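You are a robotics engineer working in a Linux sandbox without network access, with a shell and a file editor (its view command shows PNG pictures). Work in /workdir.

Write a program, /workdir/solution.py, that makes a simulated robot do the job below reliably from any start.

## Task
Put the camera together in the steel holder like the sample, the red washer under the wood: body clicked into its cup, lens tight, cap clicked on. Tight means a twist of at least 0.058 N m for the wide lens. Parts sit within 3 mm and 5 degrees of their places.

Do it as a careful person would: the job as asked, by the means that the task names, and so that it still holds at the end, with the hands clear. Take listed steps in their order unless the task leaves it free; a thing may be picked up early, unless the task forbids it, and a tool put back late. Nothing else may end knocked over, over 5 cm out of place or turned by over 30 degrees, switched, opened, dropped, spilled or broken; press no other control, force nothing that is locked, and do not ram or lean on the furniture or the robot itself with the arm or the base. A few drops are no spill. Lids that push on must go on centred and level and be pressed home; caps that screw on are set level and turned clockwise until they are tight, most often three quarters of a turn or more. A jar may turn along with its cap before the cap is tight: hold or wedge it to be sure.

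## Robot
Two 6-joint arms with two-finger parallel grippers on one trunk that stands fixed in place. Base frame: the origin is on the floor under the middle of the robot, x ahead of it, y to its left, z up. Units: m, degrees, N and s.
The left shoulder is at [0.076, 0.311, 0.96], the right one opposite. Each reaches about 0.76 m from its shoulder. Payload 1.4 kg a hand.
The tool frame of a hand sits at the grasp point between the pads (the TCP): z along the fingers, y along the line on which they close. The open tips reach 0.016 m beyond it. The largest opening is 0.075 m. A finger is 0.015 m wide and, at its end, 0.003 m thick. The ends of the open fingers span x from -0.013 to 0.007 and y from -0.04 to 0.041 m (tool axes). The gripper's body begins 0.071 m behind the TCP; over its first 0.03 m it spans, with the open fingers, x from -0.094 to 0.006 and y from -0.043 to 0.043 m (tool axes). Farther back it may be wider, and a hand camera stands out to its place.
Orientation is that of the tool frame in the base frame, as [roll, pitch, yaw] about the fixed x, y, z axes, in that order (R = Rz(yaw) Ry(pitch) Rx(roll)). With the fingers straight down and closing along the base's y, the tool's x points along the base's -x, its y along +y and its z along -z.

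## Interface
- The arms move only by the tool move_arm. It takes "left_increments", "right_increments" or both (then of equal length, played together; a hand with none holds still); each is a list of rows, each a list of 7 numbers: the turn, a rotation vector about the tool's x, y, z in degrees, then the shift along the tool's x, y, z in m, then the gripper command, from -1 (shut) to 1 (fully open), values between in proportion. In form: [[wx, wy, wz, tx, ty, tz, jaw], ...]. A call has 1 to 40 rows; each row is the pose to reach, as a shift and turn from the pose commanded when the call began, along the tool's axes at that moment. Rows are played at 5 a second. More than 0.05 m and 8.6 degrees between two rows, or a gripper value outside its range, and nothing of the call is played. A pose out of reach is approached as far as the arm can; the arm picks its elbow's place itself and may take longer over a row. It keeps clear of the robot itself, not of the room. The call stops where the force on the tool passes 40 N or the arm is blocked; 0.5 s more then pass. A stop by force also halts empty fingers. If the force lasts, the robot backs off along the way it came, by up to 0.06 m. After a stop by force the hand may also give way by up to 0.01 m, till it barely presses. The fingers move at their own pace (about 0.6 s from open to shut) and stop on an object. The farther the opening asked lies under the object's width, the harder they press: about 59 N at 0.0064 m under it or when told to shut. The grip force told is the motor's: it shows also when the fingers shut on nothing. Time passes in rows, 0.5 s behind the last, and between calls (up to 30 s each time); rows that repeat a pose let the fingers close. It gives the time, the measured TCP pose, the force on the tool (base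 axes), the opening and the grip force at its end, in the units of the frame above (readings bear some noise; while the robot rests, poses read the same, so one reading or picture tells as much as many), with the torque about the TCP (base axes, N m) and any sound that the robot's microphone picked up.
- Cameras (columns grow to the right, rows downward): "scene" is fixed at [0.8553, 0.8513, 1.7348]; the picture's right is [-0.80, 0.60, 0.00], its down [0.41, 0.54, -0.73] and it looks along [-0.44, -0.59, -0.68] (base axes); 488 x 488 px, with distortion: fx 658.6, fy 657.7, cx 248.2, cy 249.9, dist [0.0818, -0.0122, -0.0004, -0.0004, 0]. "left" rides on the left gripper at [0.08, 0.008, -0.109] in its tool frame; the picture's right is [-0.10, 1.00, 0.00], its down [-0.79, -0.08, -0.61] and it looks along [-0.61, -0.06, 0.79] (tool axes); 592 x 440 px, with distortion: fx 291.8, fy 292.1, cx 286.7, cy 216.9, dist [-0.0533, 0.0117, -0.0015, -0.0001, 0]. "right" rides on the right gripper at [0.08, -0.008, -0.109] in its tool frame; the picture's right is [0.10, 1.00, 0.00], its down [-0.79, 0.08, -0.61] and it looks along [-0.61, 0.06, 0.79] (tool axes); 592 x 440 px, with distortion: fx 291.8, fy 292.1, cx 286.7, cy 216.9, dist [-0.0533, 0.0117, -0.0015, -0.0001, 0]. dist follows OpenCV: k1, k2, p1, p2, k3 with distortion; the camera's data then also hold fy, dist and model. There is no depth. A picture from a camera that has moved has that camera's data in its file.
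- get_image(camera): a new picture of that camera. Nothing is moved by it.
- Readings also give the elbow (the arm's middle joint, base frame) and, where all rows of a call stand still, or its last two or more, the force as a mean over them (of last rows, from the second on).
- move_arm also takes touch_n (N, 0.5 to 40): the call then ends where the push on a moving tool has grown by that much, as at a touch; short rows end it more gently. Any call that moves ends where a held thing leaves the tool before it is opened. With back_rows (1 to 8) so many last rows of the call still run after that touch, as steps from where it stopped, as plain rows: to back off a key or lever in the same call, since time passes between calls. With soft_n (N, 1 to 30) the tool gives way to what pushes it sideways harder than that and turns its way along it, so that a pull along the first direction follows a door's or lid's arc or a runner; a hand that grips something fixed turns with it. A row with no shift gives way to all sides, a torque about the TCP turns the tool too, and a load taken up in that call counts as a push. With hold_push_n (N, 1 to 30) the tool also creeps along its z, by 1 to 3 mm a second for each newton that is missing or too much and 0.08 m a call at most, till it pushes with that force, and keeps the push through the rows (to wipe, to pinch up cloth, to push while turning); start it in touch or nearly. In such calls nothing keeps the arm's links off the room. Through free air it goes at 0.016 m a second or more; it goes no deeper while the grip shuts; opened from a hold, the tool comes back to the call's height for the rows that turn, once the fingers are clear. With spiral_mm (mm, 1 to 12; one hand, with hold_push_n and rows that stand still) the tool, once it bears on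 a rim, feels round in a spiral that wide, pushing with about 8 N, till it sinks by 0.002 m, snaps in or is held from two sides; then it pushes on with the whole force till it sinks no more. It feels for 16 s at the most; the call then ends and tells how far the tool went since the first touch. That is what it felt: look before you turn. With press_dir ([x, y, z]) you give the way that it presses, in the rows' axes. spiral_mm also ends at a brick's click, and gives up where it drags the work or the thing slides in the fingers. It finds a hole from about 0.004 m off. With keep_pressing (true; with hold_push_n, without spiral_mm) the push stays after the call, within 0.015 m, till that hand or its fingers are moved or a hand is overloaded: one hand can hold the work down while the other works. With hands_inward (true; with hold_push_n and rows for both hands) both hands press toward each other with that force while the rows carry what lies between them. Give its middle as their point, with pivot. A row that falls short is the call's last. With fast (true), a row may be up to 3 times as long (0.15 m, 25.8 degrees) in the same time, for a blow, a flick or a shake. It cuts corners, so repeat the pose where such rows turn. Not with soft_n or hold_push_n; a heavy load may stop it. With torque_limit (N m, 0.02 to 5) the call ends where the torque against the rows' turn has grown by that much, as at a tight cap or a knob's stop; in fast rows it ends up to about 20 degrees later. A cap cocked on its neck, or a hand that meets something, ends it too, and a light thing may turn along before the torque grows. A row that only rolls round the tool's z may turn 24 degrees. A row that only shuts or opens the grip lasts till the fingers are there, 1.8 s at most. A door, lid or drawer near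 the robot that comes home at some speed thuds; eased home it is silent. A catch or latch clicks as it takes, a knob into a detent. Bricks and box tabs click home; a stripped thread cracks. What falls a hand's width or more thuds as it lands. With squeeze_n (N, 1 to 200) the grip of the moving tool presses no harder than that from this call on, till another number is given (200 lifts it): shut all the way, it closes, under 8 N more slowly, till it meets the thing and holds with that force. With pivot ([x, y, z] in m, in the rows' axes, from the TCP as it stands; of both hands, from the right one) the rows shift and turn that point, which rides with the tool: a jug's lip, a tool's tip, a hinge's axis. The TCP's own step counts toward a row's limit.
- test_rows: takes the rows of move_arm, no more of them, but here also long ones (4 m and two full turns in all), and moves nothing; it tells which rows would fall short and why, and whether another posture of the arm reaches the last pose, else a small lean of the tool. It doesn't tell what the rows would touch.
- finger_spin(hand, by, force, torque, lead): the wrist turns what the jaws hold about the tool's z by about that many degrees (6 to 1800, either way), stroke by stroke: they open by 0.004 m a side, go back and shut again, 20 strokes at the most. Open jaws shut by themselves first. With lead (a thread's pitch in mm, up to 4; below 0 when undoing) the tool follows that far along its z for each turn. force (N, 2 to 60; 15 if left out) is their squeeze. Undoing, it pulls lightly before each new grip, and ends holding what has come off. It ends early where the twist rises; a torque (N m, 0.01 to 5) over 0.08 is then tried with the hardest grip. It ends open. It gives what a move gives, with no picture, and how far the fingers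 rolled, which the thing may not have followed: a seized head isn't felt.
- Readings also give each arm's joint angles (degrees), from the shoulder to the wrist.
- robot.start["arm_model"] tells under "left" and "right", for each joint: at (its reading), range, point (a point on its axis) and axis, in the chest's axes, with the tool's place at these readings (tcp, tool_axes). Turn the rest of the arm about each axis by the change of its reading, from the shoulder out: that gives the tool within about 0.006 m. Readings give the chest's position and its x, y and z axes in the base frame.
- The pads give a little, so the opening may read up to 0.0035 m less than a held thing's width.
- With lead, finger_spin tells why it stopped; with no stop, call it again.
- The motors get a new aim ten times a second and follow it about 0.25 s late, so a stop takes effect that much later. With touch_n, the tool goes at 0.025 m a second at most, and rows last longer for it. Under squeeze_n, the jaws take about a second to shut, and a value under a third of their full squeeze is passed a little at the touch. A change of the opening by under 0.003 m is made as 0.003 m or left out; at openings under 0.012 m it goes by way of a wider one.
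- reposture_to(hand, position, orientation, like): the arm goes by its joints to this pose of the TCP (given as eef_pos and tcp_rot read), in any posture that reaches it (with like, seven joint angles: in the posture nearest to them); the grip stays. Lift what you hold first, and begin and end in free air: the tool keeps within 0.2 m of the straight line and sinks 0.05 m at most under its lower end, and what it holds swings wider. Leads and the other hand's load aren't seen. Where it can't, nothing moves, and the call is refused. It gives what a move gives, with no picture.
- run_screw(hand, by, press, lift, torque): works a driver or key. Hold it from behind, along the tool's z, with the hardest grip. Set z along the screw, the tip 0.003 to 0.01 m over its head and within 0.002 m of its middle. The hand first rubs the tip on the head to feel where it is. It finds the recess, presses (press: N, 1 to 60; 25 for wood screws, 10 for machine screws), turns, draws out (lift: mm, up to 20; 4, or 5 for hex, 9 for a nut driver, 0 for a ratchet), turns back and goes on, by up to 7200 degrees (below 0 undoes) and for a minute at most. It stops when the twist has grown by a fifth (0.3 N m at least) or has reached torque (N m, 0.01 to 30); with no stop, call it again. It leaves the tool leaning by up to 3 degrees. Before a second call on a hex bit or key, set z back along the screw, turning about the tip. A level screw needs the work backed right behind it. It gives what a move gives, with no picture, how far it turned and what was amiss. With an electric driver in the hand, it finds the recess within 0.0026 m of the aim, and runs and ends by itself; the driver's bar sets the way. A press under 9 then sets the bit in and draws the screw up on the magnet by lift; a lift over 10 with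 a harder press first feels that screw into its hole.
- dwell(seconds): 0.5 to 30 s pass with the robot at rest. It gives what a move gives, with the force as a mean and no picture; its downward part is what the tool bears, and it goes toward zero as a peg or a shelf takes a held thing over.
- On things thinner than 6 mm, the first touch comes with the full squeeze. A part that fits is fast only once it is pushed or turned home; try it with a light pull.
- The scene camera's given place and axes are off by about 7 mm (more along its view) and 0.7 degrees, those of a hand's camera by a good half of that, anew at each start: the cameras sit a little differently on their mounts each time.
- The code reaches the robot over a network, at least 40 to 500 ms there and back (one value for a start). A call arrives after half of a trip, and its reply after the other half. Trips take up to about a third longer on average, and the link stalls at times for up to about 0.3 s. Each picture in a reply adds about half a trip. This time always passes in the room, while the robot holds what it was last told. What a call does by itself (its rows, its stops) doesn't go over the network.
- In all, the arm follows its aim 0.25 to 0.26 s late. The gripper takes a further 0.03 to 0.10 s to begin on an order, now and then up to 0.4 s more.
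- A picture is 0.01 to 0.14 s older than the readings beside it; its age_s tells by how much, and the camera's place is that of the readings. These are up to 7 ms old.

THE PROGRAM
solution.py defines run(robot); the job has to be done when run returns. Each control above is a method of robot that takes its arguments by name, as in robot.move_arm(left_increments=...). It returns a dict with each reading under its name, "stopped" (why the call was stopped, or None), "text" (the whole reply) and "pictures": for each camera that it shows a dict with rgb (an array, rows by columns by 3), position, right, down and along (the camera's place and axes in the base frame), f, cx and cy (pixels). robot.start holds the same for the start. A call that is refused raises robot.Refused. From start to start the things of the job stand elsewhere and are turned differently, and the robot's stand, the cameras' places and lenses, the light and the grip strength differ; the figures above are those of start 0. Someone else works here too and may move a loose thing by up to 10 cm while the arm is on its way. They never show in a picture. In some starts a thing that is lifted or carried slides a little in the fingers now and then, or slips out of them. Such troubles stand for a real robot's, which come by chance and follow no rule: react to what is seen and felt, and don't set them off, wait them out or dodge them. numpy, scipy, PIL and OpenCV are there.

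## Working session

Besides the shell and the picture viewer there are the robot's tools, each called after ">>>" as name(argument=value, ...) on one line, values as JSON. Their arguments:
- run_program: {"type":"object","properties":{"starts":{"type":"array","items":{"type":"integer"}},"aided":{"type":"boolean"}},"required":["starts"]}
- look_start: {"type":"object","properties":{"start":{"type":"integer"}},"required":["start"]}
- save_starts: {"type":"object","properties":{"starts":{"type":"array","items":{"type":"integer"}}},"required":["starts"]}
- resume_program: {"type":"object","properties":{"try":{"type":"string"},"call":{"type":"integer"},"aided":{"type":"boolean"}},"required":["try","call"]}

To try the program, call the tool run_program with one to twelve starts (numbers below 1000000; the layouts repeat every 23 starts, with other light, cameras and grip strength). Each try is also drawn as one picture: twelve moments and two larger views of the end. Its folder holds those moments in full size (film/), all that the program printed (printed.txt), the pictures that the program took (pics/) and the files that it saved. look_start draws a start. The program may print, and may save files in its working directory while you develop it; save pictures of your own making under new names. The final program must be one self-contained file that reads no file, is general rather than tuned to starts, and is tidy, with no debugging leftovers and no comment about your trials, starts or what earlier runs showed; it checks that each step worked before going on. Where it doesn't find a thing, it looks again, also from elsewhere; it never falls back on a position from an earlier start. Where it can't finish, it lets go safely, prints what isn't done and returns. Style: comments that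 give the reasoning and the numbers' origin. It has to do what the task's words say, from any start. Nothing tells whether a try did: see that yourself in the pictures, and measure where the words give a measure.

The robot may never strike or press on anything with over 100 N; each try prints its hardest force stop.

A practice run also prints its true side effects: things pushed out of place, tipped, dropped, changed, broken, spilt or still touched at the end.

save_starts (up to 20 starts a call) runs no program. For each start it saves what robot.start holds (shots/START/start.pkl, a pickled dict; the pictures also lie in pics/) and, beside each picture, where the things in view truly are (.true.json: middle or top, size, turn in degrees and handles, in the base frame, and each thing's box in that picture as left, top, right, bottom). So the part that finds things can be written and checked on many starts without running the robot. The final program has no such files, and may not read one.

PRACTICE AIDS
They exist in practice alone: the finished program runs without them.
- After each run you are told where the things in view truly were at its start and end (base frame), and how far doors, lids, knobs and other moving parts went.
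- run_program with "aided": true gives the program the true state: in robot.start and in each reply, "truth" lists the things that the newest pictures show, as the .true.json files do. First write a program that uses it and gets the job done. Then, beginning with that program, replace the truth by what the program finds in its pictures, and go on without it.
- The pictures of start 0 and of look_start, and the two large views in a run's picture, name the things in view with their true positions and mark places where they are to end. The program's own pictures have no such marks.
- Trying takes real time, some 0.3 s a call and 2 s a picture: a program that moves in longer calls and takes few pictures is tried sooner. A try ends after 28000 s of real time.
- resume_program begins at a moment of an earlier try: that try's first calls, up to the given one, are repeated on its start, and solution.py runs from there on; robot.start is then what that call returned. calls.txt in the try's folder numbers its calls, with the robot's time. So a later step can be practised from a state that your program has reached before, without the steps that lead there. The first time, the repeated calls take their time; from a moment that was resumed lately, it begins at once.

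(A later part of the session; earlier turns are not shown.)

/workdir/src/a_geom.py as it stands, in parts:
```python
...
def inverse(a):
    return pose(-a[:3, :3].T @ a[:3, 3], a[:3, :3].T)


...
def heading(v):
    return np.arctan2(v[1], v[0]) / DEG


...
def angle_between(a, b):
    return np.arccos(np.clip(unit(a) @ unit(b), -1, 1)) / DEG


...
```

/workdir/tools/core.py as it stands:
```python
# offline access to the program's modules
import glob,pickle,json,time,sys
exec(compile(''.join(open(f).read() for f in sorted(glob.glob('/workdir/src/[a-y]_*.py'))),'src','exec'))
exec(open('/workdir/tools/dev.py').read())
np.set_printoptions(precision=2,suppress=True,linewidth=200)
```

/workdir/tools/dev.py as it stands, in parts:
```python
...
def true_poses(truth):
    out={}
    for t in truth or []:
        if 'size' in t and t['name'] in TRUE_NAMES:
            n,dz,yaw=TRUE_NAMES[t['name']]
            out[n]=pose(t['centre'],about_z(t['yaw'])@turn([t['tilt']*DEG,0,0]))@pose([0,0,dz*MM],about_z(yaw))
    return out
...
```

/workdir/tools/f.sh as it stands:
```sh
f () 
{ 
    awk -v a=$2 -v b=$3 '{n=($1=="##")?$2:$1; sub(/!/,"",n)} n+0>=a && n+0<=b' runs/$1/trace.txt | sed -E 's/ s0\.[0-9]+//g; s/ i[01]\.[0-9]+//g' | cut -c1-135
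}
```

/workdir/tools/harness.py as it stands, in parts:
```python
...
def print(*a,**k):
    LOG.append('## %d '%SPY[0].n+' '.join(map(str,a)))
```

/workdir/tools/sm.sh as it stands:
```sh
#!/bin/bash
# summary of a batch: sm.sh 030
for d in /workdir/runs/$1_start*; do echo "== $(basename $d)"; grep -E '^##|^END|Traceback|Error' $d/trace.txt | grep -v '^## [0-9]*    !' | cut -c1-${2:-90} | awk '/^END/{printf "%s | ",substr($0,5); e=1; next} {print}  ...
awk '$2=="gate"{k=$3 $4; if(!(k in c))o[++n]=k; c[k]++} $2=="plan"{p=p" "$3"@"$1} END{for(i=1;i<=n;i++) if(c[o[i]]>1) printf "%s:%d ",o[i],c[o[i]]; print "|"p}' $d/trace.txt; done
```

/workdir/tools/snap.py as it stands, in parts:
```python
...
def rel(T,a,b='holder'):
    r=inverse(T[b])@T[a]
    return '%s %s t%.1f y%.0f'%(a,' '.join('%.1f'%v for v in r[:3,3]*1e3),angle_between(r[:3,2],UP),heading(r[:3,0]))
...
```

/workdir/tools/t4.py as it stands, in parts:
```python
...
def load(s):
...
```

```bash
cd /workdir; cat src/e_find.py
```

```text
# ---------------------------------------------------------------- finding things

def find_board(world, picture):
    """Looks for the white board on the brown table, anywhere in front of the robot. True if it is found."""
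    cell, corner = 4 * MM, np.array([0.1, -0.75])
    x, y = np.meshgrid(corner[0] + cell * np.arange(225), corner[1] + cell * np.arange(375), indexing="ij")
    local = carry(inverse(world.pose(picture.camera)), np.c_[x.ravel(), y.ravel(), np.full(x.size, BOARD_HEIGHT)])
    colour = picture.sample(picture.project(local).reshape(*x.shape, 2))
    # Red less blue, over brightness: about 0 on the board and 0.6 on the table.
    brown = np.clip(colour[..., 1] / (colour[..., 0] + 20) / 0.2 - 1.2, -1, 1) * picture.shows(local).reshape(x.shape)
    u, v = np.meshgrid(*2 * [cell * np.arange(-88, 89)], indexing="ij")
    seeds = []
    for yaw in range(-21, 22, 3):
        inside = np.abs(np.stack([u, v], -1) @ about_z(yaw)[:2, :2]) - SHAPES["board"][0].high[:2]
        rim = np.sign(inside.max(-1)) * (np.abs(inside.max(-1)) < 16 * MM)
        match = cv2.matchTemplate(brown.astype(np.float32), rim.astype(np.float32), cv2.TM_CCORR)
        at = corner + cell * (np.array(np.unravel_index(match.argmax(), match.shape)) + 88)
        seeds.append((match.max(), pose([*at, BOARD_HEIGHT], about_z(yaw))))
    world.put("board", None, max(seeds, key=lambda seed: seed[0])[1], spread_of([20, 20, 1], [0.1, 0.1, 2.5]))
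    for name, (x, y) in FIXTURES.items():
        world.put(name, "board", pose([x * MM, y * MM, 0]), spread_of([2, 2, 0.1], [0.05, 0.05, 1]), local=True)
    if world.fit(picture, ["board", *FIXTURES], 0.35):
        return True
    for name in ("board", *FIXTURES):
        world.forget(name)
    return False


def take_bearings(world, picture):
    """Corrects the camera's pose by the board and what stands on it. Half of the holder's outline or more lies on
    edges as a rule; with under a third someone may have moved it, and it is looked for within 0.1 m."""
    stack = ["holder", *world.built()]
    fit = best_fit(world.trials(picture, ["board", "sample", *stack]))
    support = fit.trust[np.isin(fit.owner, stack)] if fit.score else []
    if len(support) > 100 and support.mean() < 0.33:
        world.fit(picture, ["board", "sample"])
        state, cov, fits = world.state, world.cov, []
        for x, y in itertools.product(np.linspace(-0.1, 0.1, 9), repeat=2):
            world.state, world.cov = dict(state), cov.copy()
            world.put("holder", "board", shifted(state["holder"], [x, y, 0]), spread_of([13, 13, 0.1], [0.05, 0.05, 12]), local=True)
            fits += world.trials(picture, stack, 1)
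        world.state, world.cov = state, cov
        if best_fit(fits).score > 0.45:
            world.adopt(best_fit(fits))
    elif fit.score > 0.3:
        world.adopt(fit)


# The paints' colours against the board's white, as logarithms of brightness, red over blue and green over both:
# mean and scatter of pixels sampled from hand and scene pictures under several lights.
TINTS = {"dark": [(-1.5, 0, -0.03), (0.38, 0.2, 0.1)], "white": [(-0.25, -0.02, 0), (0.33, 0.12, 0.05)],
         "table": [(-0.55, 0.64, 0.04), (0.3, 0.14, 0.045)], "wood": [(-1.1, 0.78, -0.045), (0.33, 0.15, 0.045)],
         "blue": [(-0.85, -1.15, -0.08), (0.5, 0.33, 0.12)], "red": [(-1.1, 1.4, -0.6), (0.5, 0.35, 0.2)],
         "brass": [(-0.45, 1.2, 0.32), (0.6, 0.3, 0.13)]}
# Paints of known things that could pass for a part's paint, in the shade at least.
LOOKALIKES = {"dark": ("dark", "black", "steel"), "wood": ("wood", "pale"), "brass": ("brass", "pale"),
              "blue": ("blue",), "red": ("red",)}

# How far a first match may be off (mm, degrees), for a part that lies level and for one tipped over an edge.
LYING, TIPPED = spread_of([4, 4, 0.5], [1, 1, 10]), spread_of([4, 4, 2], [6, 6, 10])


def paint_shares(world, picture):
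    """For each paint, how likely each pixel is to show it."""
    if picture.shares is None:
        camera, scene = world.pose(picture.camera), world.scene()
        points = carry(world.pose("board"), [(x, y, 0) for x in np.arange(-0.11, 0.12, 0.01) for y in np.arange(-0.28, 0.29, 0.01)])
        points = points[picture.shows(carry(inverse(camera), points))]
        bare = [scene[i][1].paint == "white" for i in cast(scene, camera[:3, 3], unit(points - camera[:3, 3]))[1]]
        if sum(bare) > 40 or picture.camera not in world.whites:
            u, v = np.round(picture.project(carry(inverse(camera), points[bare]))).astype(int).T
            colours = picture.rgb[v, u] if sum(bare) > 40 else picture.rgb.reshape(-1, 3)
            world.whites[picture.camera] = np.median(colours[colours.sum(1) >= np.median(colours.sum(1))], axis=0)
        smooth = cv2.GaussianBlur(picture.rgb.astype(np.float32), (0, 0), 0.9)
        tint = (np.log((smooth + 8) / (world.whites[picture.camera] + 8)) @ OPPONENT.T).astype(np.float32)
        # Black holes count as dark, and glare as white.
        tint[..., 0] = np.clip(tint[..., 0], -1.6, 0)
        odds = {paint: np.exp(-0.5 * (((tint - np.float32(mean)) / np.float32(scatter)) ** 2).sum(2)) / float(np.prod(scatter))
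                for paint, (mean, scatter) in TINTS.items()}
        total = sum(odds.values()) + 0.02
        picture.shares = {paint: value / total for paint, value in odds.items()}
    return picture.shares


def likeness(world, picture, name):
    """How well the colours bear out a part's pose: the share of its paint where it should show, less the share
    close around it. Also gives how much of the part is in sight, and how much of its surroundings."""
    camera, paint = world.pose(picture.camera), SHAPES[name][0].paint
    local = carry(inverse(camera) @ world.pose(name), HULLS[name])
    if not picture.shows(local).any() or local[:, 2].min() < 0.02:
        return 0, 0, 0
    low, high = picture.project(local).min(0), picture.project(local).max(0)
    step = max(np.sqrt(np.prod(high - low)) / 36, 1)
    pixels = np.stack(np.meshgrid(*[np.arange(a - 5 * step, b + 5 * step, step) for a, b in zip(low, high)]), -1)
    local, shape, scene = picture.rays(pixels.reshape(-1, 2)), pixels.shape[:2], world.scene()
    rays, shown = local @ camera[:3, :3].T, picture.shows(local).reshape(shape)
    whole = (cast([entry for entry in scene if entry[0] == name], camera[:3, 3], rays)[1] >= 0).reshape(shape)
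    first = cast(scene, camera[:3, 3], rays)[1].reshape(shape)
    seen = shown & (np.array([entry[0] for entry in scene] + [""])[first] == name)
    paints = np.array([entry[1].paint for entry in scene] + ["table"])[first]
    near, far = (cv2.dilate(whole.astype(np.uint8), np.ones((size, size), np.uint8)) > 0 for size in (3, 9))
    inside, around = seen & (paints != "steel"), shown & far & ~near & ~np.isin(paints, LOOKALIKES[paint])
    shares = paint_shares(world, picture)
    own = picture.sample(pixels, shares[paint])
    # Wood where the board should be gives away the wood's own hole, which looks much like the lens.
    odd = np.maximum(own, picture.sample(pixels, shares["wood"]) * (paints == "white"))
    fit = own[inside].sum() / (inside.sum() + 3) - odd[around].sum() / (around.sum() + 3)
    return fit, seen.sum() / (whole.sum() + 1), shown[far & ~near].sum() / ((far & ~near).sum() + 1)


def judged(world, picture, name, tries=2):
    """A part's fit to a picture, not yet adopted, with the sum of what edges and colours say for it as its worth:
    1.2 to 1.7 for a part in plain view, and under 0.9 for most false matches."""
    fits, before = world.trials(picture, [name], tries), world.state
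    for fit in fits:
        world.state = fit.state
        colour, fit.in_sight, fit.framed = likeness(world, picture, name)
        fit.worth = fit.score + colour
    world.state = before
    return max(fits, key=lambda fit: fit.worth, default=SimpleNamespace(worth=0, score=0, in_sight=0, framed=0))


def best_of(world, picture, name, parent, starts, whole):
    """Tries a part at some poses on a parent, each with its spread and a bonus, and gives the best match.
    With whole, a part that is cut off by the picture's edge or the gripper counts less: it could be any length."""
    best = SimpleNamespace(worth=0)
    for where, spread, bonus in starts:
        world.put(name, parent, where, spread, local=True)
        fit = judged(world, picture, name)
        worth = fit.worth + bonus - whole * (2 * max(0.9 - fit.framed, 0) + max(0.7 - fit.in_sight, 0))
        if fit.score and worth > best.worth:
            best = SimpleNamespace(worth=worth, where=fit.state[name], spread=spread)
        world.forget(name)
    return best


def settled(name, where):
    """How a part that is set down level at where (board's frame) may come to rest: on the board, tipped over its
    edge or on the table beside it. Near the bounds between these, both ways are given."""
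    hull, half, drop = carry(where, HULLS[name]), SHAPES["board"][0].high[:2], BOARD_HEIGHT - TABLE_HEIGHT
    axis = np.argmax(np.abs(hull[:, :2].mean(0)) - half)
    outward = np.eye(3)[axis] * np.sign(hull[:, axis].mean())
    beyond, edge = hull @ outward - half[axis], half[axis] * outward
    ways = [where] if beyond.mean() < 6 * MM else []
    if beyond.min() > -8 * MM:
        ways.append(shifted(where, -drop * UP))
    if beyond.mean() > -6 * MM and beyond.min() < 0:
        tips = [pose(edge, turn(np.cross(UP, outward) * angle * DEG)) @ pose(-edge) for angle in range(1, 31)]
        ways.append(next((tip for tip in tips if carry(tip, hull)[:, 2].min() < -drop), tips[-1]) @ where)
    return ways


def guesses(world, picture, name):
    """Poses on the board (best first) at which a part's silhouette covers a patch of its paint."""
    paint, board = SHAPES[name][0].paint, world.pose("board")
    view = inverse(world.pose(picture.camera)) @ board
    eye = inverse(view)[:3, 3]

    def silhouette(canvas, point_sets, corner=0):
        for points in point_sets:
            if (carry(view, points)[:, 2] > 0.02).all():
                pixels = picture.project(carry(view, points)) - corner
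                cv2.fillConvexPoly(canvas, cv2.convexHull(np.round(8 * pixels).astype(np.int32)), 1, shift=3)
        return canvas

    def spot(pixel, height):
        ray = picture.rays(pixel)[0] @ view[:3, :3]
        return eye + ray * (height - eye[2]) / min(ray[2], -0.05)

    known = [carry(inverse(board) @ frame, solid.hull) for _, solid, frame in world.scene([name]) if solid.paint in LOOKALIKES[paint]]
    blind = cv2.dilate(silhouette(picture.hidden.copy(), known), np.ones((5, 5), np.uint8)) > 0
    evidence = np.where(blind, 0, 2 * paint_shares(world, picture)[paint] - 1).astype(np.float32)
    patches = cv2.morphologyEx((evidence > 0).astype(np.uint8), cv2.MORPH_OPEN, np.ones((3, 3), np.uint8))
    _, _, boxes, middles = cv2.connectedComponentsWithStats(patches)
    found, reach = [], np.linalg.norm(np.ptp(HULLS[name], axis=0))
    for (x, y, width, height, area), middle in zip(boxes[1:], middles[1:]):
        place = spot(middle, 10 * MM)
        scale = picture.focal[0] / np.linalg.norm(place - eye)
        # Parts lie on the board or, when moved or let fall, up to some 12 cm beside it.
        # From beyond 0.45 m the smaller ones are under 20 px wide, too few to tell how they lie.
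        if (np.abs(place[:2]) > [0.25, 0.43]).any() or area < 0.04 * (reach * scale) ** 2 or np.linalg.norm(place - eye) > 0.45:
            continue
        size = int(reach * scale * 0.8) + 6
        window = np.pad(evidence, size)[y:y + height + 2 * size + 1, x:x + width + 2 * size + 1]
        for rest, cost in resting_poses(name):
            centre = carry(rest, HULLS[name]).mean(0)
            where = shifted(rest, spot(middle, centre[2]) - centre)
            inside = silhouette(np.zeros((2 * size + 1,) * 2, np.uint8),
                                [carry(where @ solid.frame, solid.hull) for solid in SHAPES[name]], middle - size)
            around = cv2.dilate(inside, np.ones((2 * int(3 * MM * scale) + 3,) * 2, np.uint8)) - inside
            match = cv2.matchTemplate(window, np.float32(inside / (inside.sum() + 1) - around / (around.sum() + 1)), cv2.TM_CCORR)
            best = np.array(np.unravel_index(match.argmax(), match.shape))[::-1] + [x, y]
            found.append((match.max() / 2 - 0.02 * cost, shifted(rest, spot(best, centre[2]) - centre)))
    return [where for match, where in sorted(found, key=lambda f: -f[0]) if match > 0.25]


def best_match(world, picture, name):
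    starts, tried = [], []
    for guess in guesses(world, picture, name):
        hull = carry(guess, HULLS[name])
        if len(tried) < 4 and all(np.linalg.norm(hull[:, None] - other, axis=2).min(1).max() > 9 * MM for other in tried):
            tried.append(hull)
            for where in settled(name, guess):
                level = where[2, :3] @ guess[2, :3] > 0.9999
                starts.append((where, LYING if level else TIPPED, 0.05 * level))
            # One view can't tell a ring on its post from one lying just behind it, which the post rules out.
            if name in POSTS and np.linalg.norm(guess[:2, 3] - np.array(POSTS[name]) * MM) < 25 * MM:
                starts.append((pose(np.array([*POSTS[name], POST_HEIGHT]) * MM), spread_of([1.5, 1.5, 0.5], [1, 1, 1]), 0.3))
    return best_of(world, picture, name, "board", starts, whole=True)


def search(world, picture, names, least):
    """Looks for loose parts in a picture and adds those found to the world. The dark parts resemble each other,
    so the best match is always taken first, and its pixels are then spoken for."""
    missing, best = list(names), {}
    while missing:
        best.update({name: best_match(world, picture, name) for name in missing if name not in best})
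        name = max(missing, key=lambda n: best[n].worth)
        if best[name].worth < least:
            return
        world.put(name, "board", best[name].where, best[name].spread, local=True)
        if world.fit(picture, [name]) and name == "cup":
            orient_cup(world, picture)
        missing.remove(name)
        best = {other: match for other, match in best.items()
                if name != "wood" and SHAPES[other][0].paint != SHAPES[name][0].paint}


def refresh(world, picture, name):
    """Corrects a loose part by a picture and gives the match's worth. The part may have been moved, and from afar
    a standing cup can pass for a lying one, so a middling fit has to hold its own against a fresh search."""
    world.doubt(name, spread_of([1.2, 1.2, 0.2], [0.6, 0.6, 1.5]))
    fit, state, cov = judged(world, picture, name), dict(world.state), world.cov.copy()
    if fit.worth < 1.35:
        least = max(fit.worth + 0.2, 1.15)
        world.forget(name)
        search(world, picture, [name], least)
        if name in world.state:
            return least
        world.state, world.cov = state, cov
    if fit.worth > 0.75:
        world.adopt(fit)
        if name == "cup":
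            orient_cup(world, picture)
    return fit.worth


def review(world, picture, names, least=1.15):
    """Corrects the loose parts that are in plain view, and looks anew for those that aren't where they were."""
    for name in [name for name in names if name in world.state]:
        if likeness(world, picture, name)[1] > 0.7 and refresh(world, picture, name) < 0.7:
            world.forget(name)
    search(world, picture, [name for name in names if name not in world.state], least)


def orient_cup(world, picture):
    """The cup's outline is the same both ways round, but its three white rings lie nearer to its closed end.
    Each ring that shows adds up to 0.1 in favour of one way."""
    view = inverse(world.pose(picture.camera)) @ world.pose("cup")
    angles = (heading(inverse(view)[:3, 3]) + np.arange(-50, 51, 5)) * DEG
    heights, radius, length = np.arange(0, 35.6, 0.25), SHAPES["cup"][0].r, SHAPES["cup"][0].high[2] / MM
    points = carry(view, [(radius * np.cos(a), radius * np.sin(a), z * MM) for z in heights for a in angles])
    bright = np.log(picture.sample(picture.project(points).reshape(len(heights), -1, 2))[..., 0] + 8)
    ridge = bright - np.maximum(np.roll(bright, 7, 0), np.roll(bright, -7, 0))
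    shown = picture.shows(points).reshape(ridge.shape)
    ridge = np.clip((ridge * shown).sum(1) / (shown.sum(1) + 1), 0, 0.1)
    same, other = (max(np.interp(rings + shift, heights, ridge).sum() for shift in np.arange(-1.5, 1.6, 0.25))
                   for rings in (CUP_RINGS, length - CUP_RINGS))
    if other > same + 0.1:
        world.state["cup"] = world.state["cup"] @ pose([0, 0, length * MM], about_y(180))
```

```bash
cd /workdir; tools/sm.sh 038 | uniq -f2 -c | cut -c5-260
```

```text
  1 == 038_start69
  1 ## 57 cup: the cup has slid in the fingers
  1 cup 0.0 0.0 12.0 t0 y-49 | body 0.0 0.0 25.6 t0 y87 | washer 0.0 0.0 53.0 t0 y178 | wood 0.0 1.0 57.5 t0 y-1 | plate 0.0 0.0 92.0 t0 y-86 | lens 0.0 0.0 95.7 t0 y142 | cap 0.0 0.0 104.0 t0 y173 | 
  1 washer87.5:2 wood104:2 | cup@12 cup@32 cup@61 body@121 washer@169 wood@207 plate@257 lens@286 cap@413
  1 == 038_start74
  1 ## 91 body: stopped in row 9 (left hand): the held thing left the tool; the commanded pose
  1 cup 0.0 -1.0 12.0 t0 y-149 | body 0.0 -1.0 25.6 t0 y86 | washer 0.0 -1.0 53.0 t0 y-55 | wood 0.0 -1.0 57.5 t0 y-1 | plate 1.0 -1.0 92.0 t0 y-64 | lens 0.0 -1.0 95.7 t0 y31 | cap 0.0 -1.0 106.0 t0 y-120 | 
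  1 cup53:2 cup24.3:2 washer87.5:2 | cup@13 body@63 body@82 body@98 washer@147 wood@193 wood@216 plate@258 lens@306 cap@441
  1 == 038_start75
  1 cup -0.1 -1.0 12.0 t0 y-116 | body -0.1 -1.0 25.6 t0 y87 | washer 1.0 -0.1 53.0 t0 y-53 | wood -0.1 -1.0 57.5 t0 y179 | plate -0.1 -1.0 92.0 t0 y178 | lens -0.1 -1.0 95.7 t0 y0 | cap 1.0 -0.1 106.0 t0 y-25 | 
  1 cap113:2 | cup@13 cup@33 body@100 washer@152 wood@186 wood@206 plate@253 lens@283 cap@410
  1 == 038_start76
  1 ## 111 body: the body has slid in the fingers
  1 ## 207 wood: stopped in row 11 (right hand): the held thing left the tool; the commanded p
  1 ## 263 plate: the plate has slipped out
  1 ## 279 plate: stopped in row 2 (right hand): the held thing left the tool; the commanded p
  1 cup 0.0 -1.0 12.0 t0 y143 | body 0.0 -1.0 25.6 t0 y86 | washer 0.0 0.0 53.0 t0 y-132 | wood 0.0 -1.0 57.5 t0 y-2 | plate 0.0 0.0 92.0 t0 y-173 | lens 0.0 -1.0 95.7 t0 y-153 | cap 1.0 -1.0 106.0 t0 y70 | 
  1 cup53:2 cup24.3:2 body29.7:2 | cup@13 body@96 body@113 washer@152 wood@196 wood@213 plate@255 plate@271 plate@286 lens@314 cap@434
  1 == 038_start78
  3 ## 289 plate: the plate has slid in the fingers
  1 ## 466 plate: the plate won't go in
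  2 ## 544 plate: the plate has slid in the fingers
  1 ## 552 STUCK there is no way to take the plate from where it lies
  1 cup -2.0 3.0 14.1 t7 y64 | body -4.8 5.7 26.9 t7 y94 | washer 0.1 4.8 54.0 t7 y-152 | wood 1.9 8.9 58.6 t7 y24 | plate 2.5 -4.0 103.1 t15 y-91 | lens -197.6 262.6 -2.8 t19 y12 | cap -158.0 -27.0 0.0 t0 y7 | 
  1 cup24.3:2 plate104:28 | cup@13 body@90 washer@133 wood@168 wood@188 plate@239 plate@293 plate@330 plate@368 plate@470 plate@548 plate@552
  1 == 038_start83
  1 ## 231 wood: the wood lies otherwise than was thought
  1 ## 295 plate: stopped in row 12 (left hand): the held thing left the tool; the commanded p
  1 ## 312 plate: stopped in row 9 (left hand): the held thing left the tool; the commanded po
 10 ## 320 plate: the plate isn't where it was
  1 ## 387 STUCK the plate couldn't be fitted
  1 cup 1.8 6.6 15.5 t13 y-26 | body -8.9 9.7 28.6 t13 y92 | washer 0.1 8.6 56.1 t13 y-164 | wood 3.9 12.2 59.9 t13 y3 | plate -10.5 187.9 6.1 t16 y-99 | lens -78.0 119.0 -0.3 t0 y150 | cap -192.2 139.7 -2.7 t19 y-70 | 
  1 washer87.5:3 | cup@18 body@92 body@110 washer@151 wood@203 wood@224 wood@234 plate@283 plate@301 plate@318 plate@325 plate@332 plate@339 plate@350 plate@357 plate@364 plate@371 plate@378 plate@385
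  1 == 038_start84
  1 cup 0.0 0.0 12.0 t0 y137 | body 0.0 0.0 25.6 t0 y87 | washer 0.0 0.0 53.0 t0 y-93 | wood 0.0 0.0 57.5 t0 y-2 | plate 1.0 0.0 92.0 t0 y173 | lens 0.0 0.0 95.7 t0 y-122 | cap 0.0 0.0 106.0 t0 y-114 | 
  1 cup24.3:2 washer87.5:2 wood87.5:2 wood74:2 | cup@31 body@108 washer@159 wood@294 plate@354 lens@387 cap@509
  1 == 038_start85
  4 ## 228 wood: out of reach
  1 cup 0.0 -1.0 12.0 t0 y-18 | body 0.0 -1.0 25.6 t0 y87 | washer 0.0 -1.0 53.0 t0 y-85 | wood 0.0 0.0 57.5 t0 y-1 | plate 1.0 0.0 92.0 t0 y-152 | lens 0.0 -1.0 95.7 t0 y26 | cap 0.0 -1.0 104.0 t0 y-17 | 
  1 body29.7:2 washer87.5:2 wood104:5 wood87.5:2 lens104:2 | cup@13 body@86 washer@152 wood@191 wood@233 wood@248 wood@269 wood@287 plate@324 lens@365 cap@492
```

View /workdir/runs/038_start83/film.png

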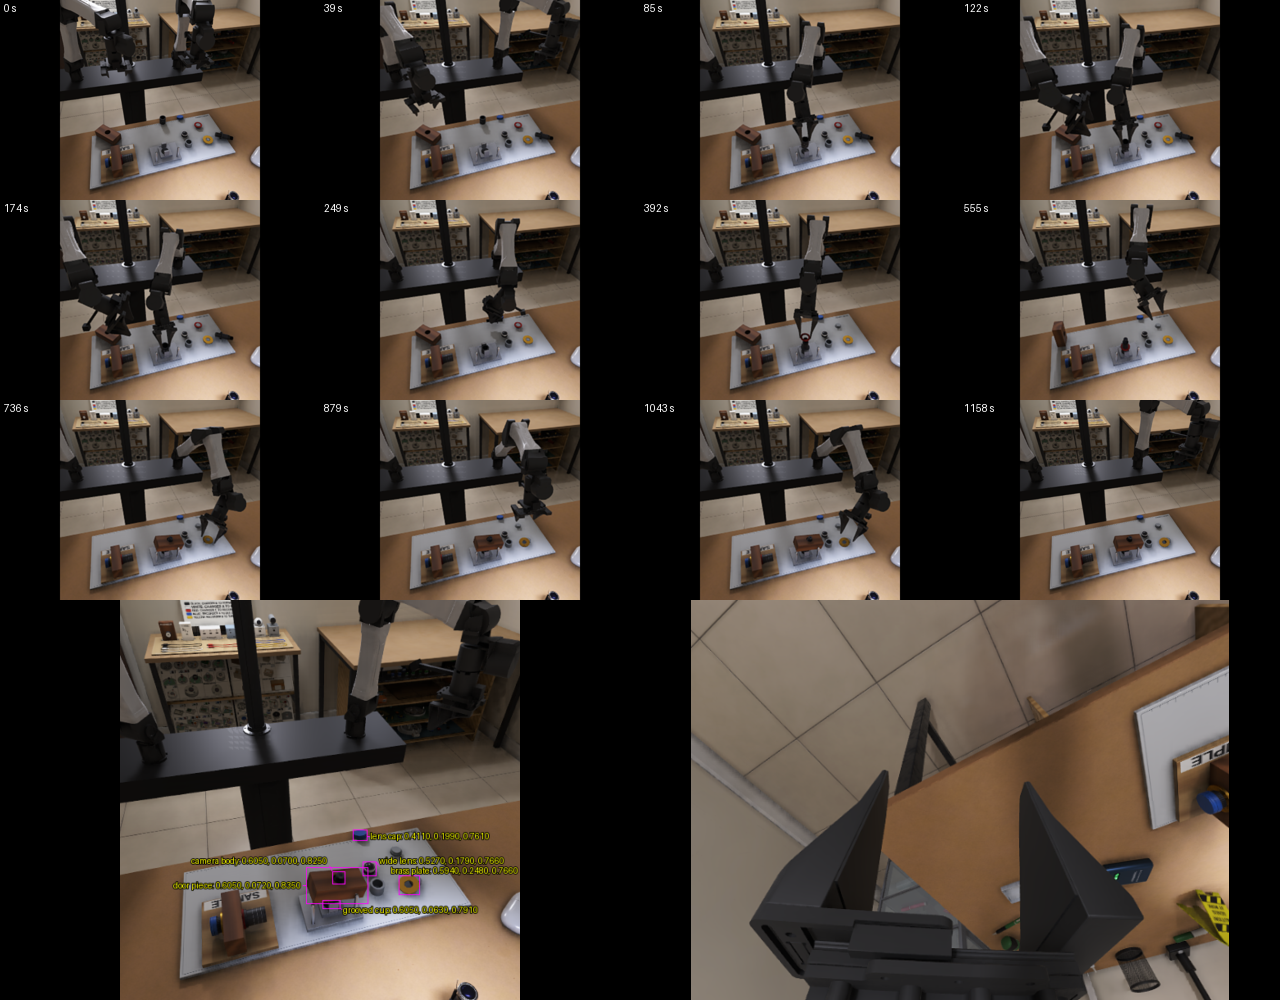

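```bash
cd /workdir; . tools/f.sh; f 038_start83 224 335
```

```text
224 plan wood left final c1.5 w35 take(h1 l80) put(h10 l90)
229 take wood 0.97 T: -133.6 -236.7 55.0 t90 y37 E: -144.1 -270.6 55.5 t91 y178
231 take wood 1.11 T: -133.6 -236.7 55.0 t90 y37 E: -141.8 -269.6 55.4 t91 y178
## 231 wood: the wood lies otherwise than was thought
234 plan wood left final c3.5 w35 take(h-3 l80) put(h10 l90)
236 take wood 1.56 T: -133.6 -236.7 55.0 t90 y37 E: -139.9 -271.5 55.9 t90 y176
238 take wood 1.51 T: -133.6 -236.7 55.0 t90 y37 E: -138.9 -272.0 56.0 t90 y172
240 take wood 1.51 T: -133.6 -236.7 55.0 t90 y37 E: -138.2 -272.4 56.0 t90 y171
244 held wood [w1.36] [w1.27] T: -126.7 -237.2 77.0 t90 y13 E: -138.2 -271.5 78.5 t89 y-9
246 watch -10.3 43.5
250 held wood [w3.14] [w2.96] [w2.96] T: 3.3 1.0 111.5 t1 y-2 E: 3.2 1.3 111.9 t0 y-1
254 held wood [w3.19] [w2.99] [w2.99] T: 0.3 -1.0 106.5 t1 y-1 E: 1.1 -0.7 106.3 t1 y-1
257 held wood [w3.21] [w3.01] [w3.01] T: -0.4 -0.0 96.5 t2 y-1 E: -0.3 0.3 96.6 t2 y-1
257 gate wood 104 96.6 T: -0.4 -0.0 96.5 t2 y-1 E: -0.3 0.3 96.6 t2 y-1
261 held wood [w3.22] [w3.03] [w3.03] T: 0.3 -1.0 90.5 t1 y-1 E: 1.0 -0.8 90.5 t1 y-1
264 held wood [w3.23] [w3.03] [w3.02] T: -0.4 -0.0 81.5 t2 y-1 E: -0.6 0.2 81.7 t2 y-1
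264 gate wood 87.5 81.7 T: -0.4 -0.0 81.5 t2 y-1 E: -0.6 0.2 81.7 t2 y-1
267 held wood [w3.24] [w3.04] [w3.05] T: 0.3 0.0 77.5 t1 y-0 E: 0.6 0.1 77.1 t1 y-0
270 held wood [w3.20] [w3.02] [w3.01] T: -0.7 1.0 68.5 t1 y-1 E: -0.6 0.9 68.9 t1 y-0
270 gate wood 74 68.9 T: -0.7 1.0 68.5 t1 y-1 E: -0.6 0.9 68.9 t1 y-0
276 inspect wood [w1.44] [-0.1 -0.1  0.1  0.   0.   0.1] T: 0.0 0.0 57.5 t0 y-1 E: 0.1 0.3 57.4 t0 y0
283 plan plate left final c2.5 w46 take(h-53 l50) put(h-15 l50)
287 take plate 1.45 T: -20.0 210.0 7.0 t0 y-90 E: -20.4 210.7 7.1 t0 y0
289 take plate 1.52 T: -20.0 210.0 7.0 t0 y-90 E: -20.3 210.3 6.9 t0 y0
291 take plate 1.17 T: -20.0 210.0 7.0 t0 y-90 E: -20.5 209.6 6.8 t1 y0
   !295 stopped in row 12 (left hand): the held thing left the tool; the commanded pose is now the measured one
## 295 plate: stopped in row 12 (left hand): the held thing left the tool; the commanded pose is now the measured one
301 plan plate left final c2.6 w46 take(h45 l50) put(h-15 l50)
303 take plate 1.47 T: -19.0 210.0 7.0 t0 y-91 E: -20.0 210.4 7.0 t1 y0
305 take plate 1.42 T: -19.0 210.0 7.0 t0 y-91 E: -19.8 210.7 6.9 t0 y0
307 take plate 1.06 T: -19.0 210.0 7.0 t0 y-91 E: -19.5 211.2 6.9 t1 y0
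311 held plate [w1.19] [w1.09] T: -21.0 210.0 29.0 t1 y-91 E: -20.6 211.5 29.1 t1 y45
   !312 stopped in row 9 (left hand): the held thing left the tool; the commanded pose is now the measured one
## 312 plate: stopped in row 9 (left hand): the held thing left the tool; the commanded pose is now the measured one
318 plan plate left final c3.3 w46 take(h-75 l49) put(h-15 l50)
320 take plate 0.47 T: -10.5 187.9 6.1 t16 y-99 E: -5.3 188.6 0.1 t1 y-0
## 320 plate: the plate isn't where it was
325 plan plate left final c3.2 w46 take(h-30 l48) put(h-15 l50)
327 take plate 0.52 T: -10.5 187.9 6.1 t16 y-99 E: -6.3 187.8 0.1 t2 y-0
## 327 plate: the plate isn't where it was
332 plan plate left final c5.0 w46 take(h-60 l49) put(h-23 l50)
334 take plate 0.58 T: -10.5 187.9 6.1 t16 y-99 E: -6.2 188.1 0.1 t1 y-0
## 334 plate: the plate isn't where it was
```

```bash
cd /workdir; cat tools/harness.py tools/lg.py tools/v.py tools/snap.py
```

```text
# ================= development harness
import pickle, traceback, io
SNAP=True
np.set_printoptions(precision=1,suppress=True,linewidth=200)
LIMIT=1100
class Limit(Exception): pass
class Spy:
    def __init__(s,robot):
        s.r=robot; s.start=robot.start; s.Refused=robot.Refused; s.log=[]; s.T=true_poses(robot.start.get('truth')); s.n=0; s.job=None; s.limit=LIMIT; s.snaps=[]
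    def __getattr__(s,name):
        def call(**k):
            if s.n>=s.limit: raise Limit()
            out=getattr(s.r,name)(**k); s.n+=1
            s.T.update(true_poses(out.get('truth')))
            for p in out['pictures'].values():
                s.pic=p
                if s.job and SNAP:
                    b=io.BytesIO(); _P(b).dump((s.job,s.T,s.n,None)); s.snaps.append((s.n,k.get('camera'),{a:v for a,v in p.items() if a!='rgb'},b.getvalue()))
            s.log.append((name,k,{a:b for a,b in out.items() if a!='pictures'},{h:a.command for h,a in s.job.world.arms.items()} if s.job else None))
            for l in out['text'].split('\n'):
                if 'reach' in l or 'stopped' in l or 'short' in l or 'heard' in l:
                    LOG.append('   !%d %s'%(s.n,l[:160]))

            return out
        return call
def rel(T,a,b='holder'):
    r=inverse(T[b])@T[a]
    return '%s %s t%.0f y%.0f'%(a,' '.join('%.1f'%v for v in r[:3,3]*1e3),angle_between(r[:3,2],UP),heading(r[:3,0]))
def est(job,a,b='holder'):
    return rel({a:job.world.pose(a),b:job.world.pose(b)},a,b)
LOG=[]
def trace(kind,*a):
    r=SPY[0]; job=r.job; w=job.world
    def f(x):
        if isinstance(x,SimpleNamespace):
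            d=x.__dict__
            if 'final' in d: return '%s %s c%.1f w%.0f take(h%.0f l%.0f) put(h%.0f l%.0f)'%(x.side,'final' if x.final else 'relay',x.cost,x.width*1e3,heading(x.take[:3,2]),angle_between(x.take[:3,2],-UP),heading(x.put[:3,2]),angle_between(x.put[:3,2],-UP))
            return '['+' '.join('%s%.2f'%(k[0],d[k]) for k in ('worth','score','in_sight') if k in d)+']'
        if isinstance(x,float): return '%.1f'%x if abs(x)>2 else '%.2f'%x
        if isinstance(x,np.ndarray) and x.shape==(6,): return str(np.r_[x[:3]*1e3,x[3:]/DEG])
        return str(x)[:60]
    t='%d %s %s'%(r.n,kind,' '.join(map(f,a)))
    n=a[0] if a and isinstance(a[0],str) else 'lens' if kind in('stroke','lens') else None
    if n in r.T and 'holder' in r.T and kind!='plan':
        t+=' T:'+rel(r.T,n)[len(n):]+(' E:'+est(job,n)[len(n):] if n in w.state else '')
    LOG.append(t)
SPY=[]
class _P(pickle.Pickler):
    def persistent_id(s,o):
        if isinstance(o,Spy): return 'spy'
        if isinstance(o,type) and globals().get(o.__name__) is o and o.__module__==Spy.__module__: return o.__name__
class _U(pickle.Unpickler):
    def persistent_load(s,k): return s.spy if k=='spy' else globals()[k]
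def save(job,r,tag):
    with open('ck_%s_%d.pkl'%(tag,r.n),'wb') as f: _P(f).dump((job,r.T,r.n,r.__dict__.get('extra')))
def restore(spy):
    import io,base64,zlib
    u=_U(io.BytesIO(zlib.decompress(base64.b64decode(CHECKPOINT)))); u.spy=spy
    job,spy.T,spy.n,spy.extra=u.load(); return job
def run(robot):
    spy=Spy(robot); SPY.append(spy); job=restore(spy) if 'CHECKPOINT' in globals() else Job(spy); spy.job=job
    try: body(job,spy)
    except Exception as e: LOG.append(traceback.format_exc(limit=-4)); _print('CRASH',repr(e)[:100])
    finally: pickle.dump(spy.log,open('log.pkl','wb')); pickle.dump(spy.snaps,open('snaps.pkl','wb')); open('trace.txt','w').write('\n'.join(LOG)+'\n')
import sys
_print=print
def print(*a,**k):
    LOG.append('## %d '%SPY[0].n+' '.join(map(str,a)))
# lg.py run from to : compact list of calls
import pickle,sys,numpy as np
L=pickle.load(open('/workdir/runs/%s/log.pkl'%sys.argv[1],'rb'))
n0=0
import os,re
t=open('/workdir/runs/%s/trace.txt'%sys.argv[1]).read()
if len(sys.argv)>4: n0=int(sys.argv[4])
for i,(n,k,o,c) in enumerate(L):
    i+=1+n0
    if not int(sys.argv[2])<=i<=int(sys.argv[3]): continue
    if n=='get_image': print(i,'pic',k['camera']); continue
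    s=k.get('hand') or ('left' if 'left_increments' in k else 'right')
    rows=k.get(s+'_increments',[])
    print(i,n[:4],s[0],len(rows),'jaw%.2f'%rows[-1][6] if rows else '',{a:b for a,b in k.items() if a in('squeeze_n','torque_limit')} or '','w%.1f'%(o[s+'_width']*1e3),'g%.0f'%o[s+'_gripper_force'],np.round(np.array(o[s+'_eef_pos'])*1e3,1),o[s+'_joint angles'],(o['stopped'] or '')[:60])
# v.py RUN name call call ... : pictures with the outline of the estimate before the fit
exec(open('/workdir/tools/snap.py').read())
S=Snaps(sys.argv[1]); name=sys.argv[2]; ims=[]
for n in map(int,sys.argv[3:]):
    job,T,pic=S.look(n); w=job.world
    if name in w.state:
        f=judged(w,pic,name); print(n,pic.camera,'w%.2f s%.2f i%.2f'%(f.worth,f.score,f.in_sight),'T',rel(T,name) if name in T else '','E',est(job,name))
        c=pic.project(carry(inverse(w.pose(pic.camera))@w.pose(name),HULLS[name])).mean(0)
    else: f=None; c=pic.project(carry(inverse(w.pose(pic.camera)),[T[name][:3,3]]))[0]
    ims.append(show(job,pic,[name] if f else ['holder'],f,np.r_[c-[75,65],c+[75,65]],sc=2.6))
sheet(ims,min(len(ims),3))
# load a run's snapshots: S=Snaps('026_start3'); job,T,pic=S.at(call)
exec(open('/workdir/tools/core.py').read())
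exec(open('/workdir/src/h_job.py').read()) if 'Job' not in globals() else None
import io,os
class _U(pickle.Unpickler):
    def persistent_load(s,k): return None if k=='spy' else globals()[k]
class Snaps:
    def __init__(s,run):
        s.d='/workdir/runs/'+run; s.S=pickle.load(open(s.d+'/snaps.pkl','rb'))
        f=sorted((x for x in os.listdir(s.d+'/pics') if x.endswith('.png')),key=lambda x:int(x.split('_')[0]))
        s.files=f[len(f)-len(s.S):]; s.calls=[x[0] for x in s.S]
    def at(s,n):
        i=s.calls.index(n); _,cam,data,b=s.S[i]
        assert cam in s.files[i],(cam,s.files[i])
        job,T,_,_=_U(io.BytesIO(b)).load()
        data=dict(data,rgb=cv2.imread(s.d+'/pics/'+s.files[i])[...,::-1])
        return job,T,cam,data
    def look(s,n):
        job,T,cam,data=s.at(n); w=job.world
        w.robot=SimpleNamespace(get_image=lambda camera:{'pictures':{camera:data}})
        pic=job.hands[cam].look() if cam!='scene' else w.picture('scene')
        return job,T,pic
def rel(T,a,b='holder'):
    r=inverse(T[b])@T[a]
    return '%s %s t%.1f y%.0f'%(a,' '.join('%.1f'%v for v in r[:3,3]*1e3),angle_between(r[:3,2],UP),heading(r[:3,0]))
def est(job,a,b='holder'): return rel({a:job.world.pose(a),b:job.world.pose(b)},a,b)
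def show(job,pic,names,fit=None,box=None,sc=2):
    w=job.world
    o=fit.outline if fit is not None and hasattr(fit,'outline') else w.outline(pic,names)
    im=draw(pic,o,fit.trust if fit is not None and hasattr(fit,'trust') else None,sc=sc)
    m=cv2.resize(pic.hidden,None,fx=sc,fy=sc,interpolation=cv2.INTER_NEAREST); im[cv2.morphologyEx(m,cv2.MORPH_GRADIENT,np.ones((2,2),np.uint8))>0]=(255,255,0)
    if box is None:
        c=o.pixels.mean(0); box=np.r_[c-[140,100],c+[140,100]]
    x0,y0,x1,y1=(np.array(box)*sc).astype(int); im=np.pad(im,((400,400),(400,400),(0,0)))[y0+400:y0+400+int(round((box[3]-box[1])*sc)),x0+400:x0+400+int(round((box[2]-box[0])*sc))]
    return np.ascontiguousarray(im[::-1,::-1])
def sheet(ims,cols,out='/workdir/view/a.png'):
    ims=list(ims)+[np.zeros_like(ims[0])]*(-len(ims)%cols)
    cv2.imwrite(out,np.vstack([np.hstack(ims[i:i+cols]) for i in range(0,len(ims),cols)]))
```

```bash
cd /workdir; cat tools/dev.py | head -40; cat > tools/tl.py <<'E'
# tl.py RUN part... : true pose (holder frame) whenever it changes
exec(open('/workdir/tools/snap.py').read())
L=pickle.load(open('/workdir/runs/%s/log.pkl'%sys.argv[1],'rb')); T={}; last={}
a,b=int(sys.argv[2]),int(sys.argv[3])
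for i,(n,k,o,c) in enumerate(L):
    t=true_poses(o.get('truth')); T.update(t)
    for p in sys.argv[4:]:
        if p in t and 'holder' in T and a<=i+1<=b:
            r=inverse(T['holder'])@T[p] if p!='holder' else T[p]
            if p not in last or np.linalg.norm(r[:3,3]-last[p][:3,3])>1.6e-3 or angle_between(r[:3,2],last[p][:3,2])>1.5:
                print(i+1,k.get('camera'),rel(T,p) if p!='holder' else ('holder',T[p][:3,3],heading(T[p][:3,0]))); last[p]=r
E
export OMP_NUM_THREADS=1; python3 tools/tl.py 038_start83 270 390 wood body holder; python3 tools/lg.py 038_start83 272 320
```

```text
TRUE_NAMES={'grooved cup':('cup',-18,0),'camera body':('body',-39.4,0),'red washer':('washer',-2,0),'door piece':('wood',-17.5,90),'brass plate':('plate',-2,0),
 'wide lens':('lens',-8.3,0),'lens cap':('cap',-6,0),'camera holder':('holder',-37,90),'camera sample':('sample',-30,90),'white kit board':('board',-8,90)}
def true_poses(truth):
    out={}
    for t in truth or []:
        if 'size' in t and t['name'] in TRUE_NAMES:
            n,dz,yaw=TRUE_NAMES[t['name']]
            out[n]=pose(t['centre'],about_z(t['yaw'])@turn([t['tilt']*DEG,0,0]))@pose([0,0,dz*MM],about_z(yaw))
    return out
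def draw(pic,outline=None,trust=None,out=None,sc=2):
    im=cv2.resize(np.ascontiguousarray((255*(pic.rgb[...,::-1]/255.)**.75).astype(np.uint8)),None,fx=sc,fy=sc,interpolation=cv2.INTER_CUBIC)
    if outline is not None:
        for i,p in enumerate(outline.pixels):
            u,v=((p+.5)*sc-.5).round().astype(int); cv2.circle(im,(u,v),1,(0,255,0) if trust is None or trust[i]>.4 else (0,0,255),-1)
    if out: cv2.imwrite(out,im)
    return im
270 right wood -0.7 1.0 68.5 t1.0 y-1
270 right body -1.7 1.0 25.6 t1.0 y90
270 right ('holder', array([0.6 , 0.06, 0.76]), np.float64(0.0))
273 None wood 0.0 0.0 59.5 t0.0 y0
273 None body 0.0 0.0 25.6 t0.0 y90
274 None wood 0.0 0.0 57.5 t0.0 y-1
277 None wood 5.2 13.1 60.0 t14.0 y2
277 None body -8.5 10.8 28.8 t14.0 y91
344 None wood 3.9 12.2 59.9 t13.0 y3
272 move r 21 jaw1.00  w74.5 g0 [ 264.2 -444.1  987.6] [-35.0, 4.6, 0.0, 98.0, 77.2, 90.2, 0.1] 
273 move l 14 jaw-1.00  w34.7 g50 [597.   19.3 838.9] [43.0, 77.2, 0.0, 73.2, -61.2, 145.1, -91.8] 
274 move l 2 jaw0.14  w42.5 g0 [597.2  19.3 839. ] [43.0, 77.1, 0.0, 73.2, -61.1, 145.0, -91.7] 
275 move l 14 jaw0.14  w42.5 g0 [558.2  12.6 836.8] [46.7, 73.9, 0.0, 82.1, -66.6, 148.7, -91.5] 
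276 pic left
277 move l 27 jaw1.00  w74.5 g0 [ 628.3   15.7 1051.2] [35.6, 40.3, 0.0, 64.4, 6.2, 116.3, -40.6] 
278 move l 27 jaw1.00  w74.5 g0 [509.3  76.5 892.9] [27.0, 51.3, 0.0, 50.0, 62.7, 91.3, -1.8] 
279 pic left
280 move l 33 jaw1.00  w74.5 g0 [266.1 445.3 987.4] [-35.1, 4.7, 0.0, 97.9, 76.8, 90.2, 0.0] 
281 move r 21 jaw1.00  w74.5 g0 [ 455.9 -249.4  950.5] [7.4, 29.1, 0.0, 73.7, 67.1, 90.5, 1.0] 
282 move r 21 jaw1.00  w74.5 g0 [441.3  26.1 896.4] [40.8, 48.9, 0.0, 53.7, 59.8, 91.2, 1.5] 
283 pic right
284 move r 21 jaw1.00  w74.5 g0 [ 457.8 -248.3  948.1] [7.5, 30.1, 0.0, 72.8, 67.5, 90.5, 0.7] 
285 move r 21 jaw1.00  w74.5 g0 [ 265.4 -444.3  985.9] [-35.2, 5.0, 0.0, 98.1, 76.9, 89.8, -0.2] 
286 move l 33 jaw0.60  w59.5 g0 [578.1 283.7 814.7] [-7.2, 44.5, 0.0, 89.6, 15.2, 49.9, -49.7] 
287 pic left
288 move l 13 jaw0.60  w59.5 g0 [581.3 277.4 795.6] [-6.5, 47.5, 0.0, 88.8, 13.2, 49.9, -49.5] 
289 pic left
290 move l 12 jaw0.60  w59.5 g0 [582.3 274.2 776.8] [-6.0, 49.7, 0.0, 89.8, 9.2, 50.7, -48.2] 
291 pic left
292 move l 10 jaw0.60  w59.5 g0 [584.9 274.1 778.4] [-6.0, 49.7, 0.0, 89.8, 8.5, 50.4, -48.8] 
293 move l 9 jaw0.60  w59.5 g0 [584.  273.7 777.8] [-6.0, 49.8, 0.0, 89.8, 8.8, 50.1, -49.0] 
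294 move l 2 jaw-1.00 {'squeeze_n': 20} w44.5 g18 [584.  273.5 777.9] [-6.0, 49.8, 0.0, 89.8, 8.8, 50.1, -49.0] 
295 move l 14 jaw-1.00  w17.0 g0 [585.4 274.2 804.5] [-6.1, 46.6, 0.0, 88.7, 12.9, 50.1, -49.0] stopped in row 12 (left hand): the held thing left the tool;
296 move l 2 jaw-1.00  w0.0 g28 [585.5 274.2 804.6] [-6.1, 46.6, 0.0, 88.7, 12.9, 50.1, -49.0] 
297 move l 2 jaw0.37  w51.3 g0 [585.4 274.2 804.5] [-6.0, 46.6, 0.0, 88.7, 12.9, 50.1, -49.0] 
298 move l 14 jaw0.37  w51.3 g0 [578.4 283.4 843.1] [-7.2, 41.3, 0.0, 88.4, 19.2, 49.9, -50.1] 
299 repo l 0   w51.3 g0 [578.2 282.9 842.7] [-7.2, 41.3, 0.0, 88.4, 19.2, 49.8, -50.1] 
300 move l 23 jaw1.00  w74.5 g0 [539.7 275.5 886.7] [3.4, 45.5, 0.0, 61.6, 57.7, 91.1, -1.3] 
301 pic left
302 move l 23 jaw0.60  w59.5 g0 [573.6 256.3 819.5] [14.7, 43.8, 0.0, 90.6, 14.0, 132.1, 45.9] 
303 pic left
304 move l 14 jaw0.60  w59.5 g0 [579.4 260.8 798.5] [13.9, 47.5, 0.0, 89.0, 12.5, 131.5, 45.6] 
305 pic left
306 move l 12 jaw0.60  w59.5 g0 [581.  263.2 779.9] [13.7, 50.0, 0.0, 89.3, 9.2, 131.7, 44.8] 
307 pic left
308 move l 9 jaw0.60  w59.5 g0 [582.6 263.7 780.8] [13.7, 50.0, 0.0, 89.3, 8.8, 132.0, 44.8] 
309 move l 2 jaw-1.00 {'squeeze_n': 20} w43.9 g16 [582.2 264.1 780.6] [13.7, 50.1, 0.0, 89.3, 8.9, 132.2, 44.8] 
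310 move l 14 jaw-1.00  w43.9 g17 [580.5 264.2 803.1] [13.7, 47.2, 0.0, 88.6, 12.9, 132.2, 44.8] 
311 pic left
312 move l 26 jaw-1.00  w4.1 g0 [601.3 205.5 855.8] [17.4, 41.8, 0.0, 86.6, 11.0, 123.5, 34.3] stopped in row 9 (left hand): the held thing left the tool; 
313 move l 2 jaw-1.00  w0.0 g27 [601.  205.  855.8] [17.4, 41.8, 0.0, 86.6, 11.1, 123.5, 34.3] 
314 move l 2 jaw0.36  w51.3 g0 [601.1 205.1 855.9] [17.4, 41.8, 0.0, 86.6, 11.1, 123.5, 34.2] 
315 move l 14 jaw0.36  w51.3 g0 [591.6 200.3 895.1] [18.2, 36.7, 0.0, 85.8, 17.0, 123.8, 34.9] 
316 repo l 0   w51.3 g0 [591.7 200.5 895.2] [18.2, 36.7, 0.0, 85.8, 17.0, 123.8, 34.9] 
317 move l 21 jaw1.00  w75.1 g0 [549.2 214.9 884.7] [10.4, 43.7, 0.0, 65.9, 49.8, 91.2, -1.5] 
318 pic left
319 move l 27 jaw0.60  w59.8 g0 [597.9 261.7 808.7] [-5.6, 63.1, 0.0, 52.7, 54.1, 43.5, -78.3] 
320 pic left
```

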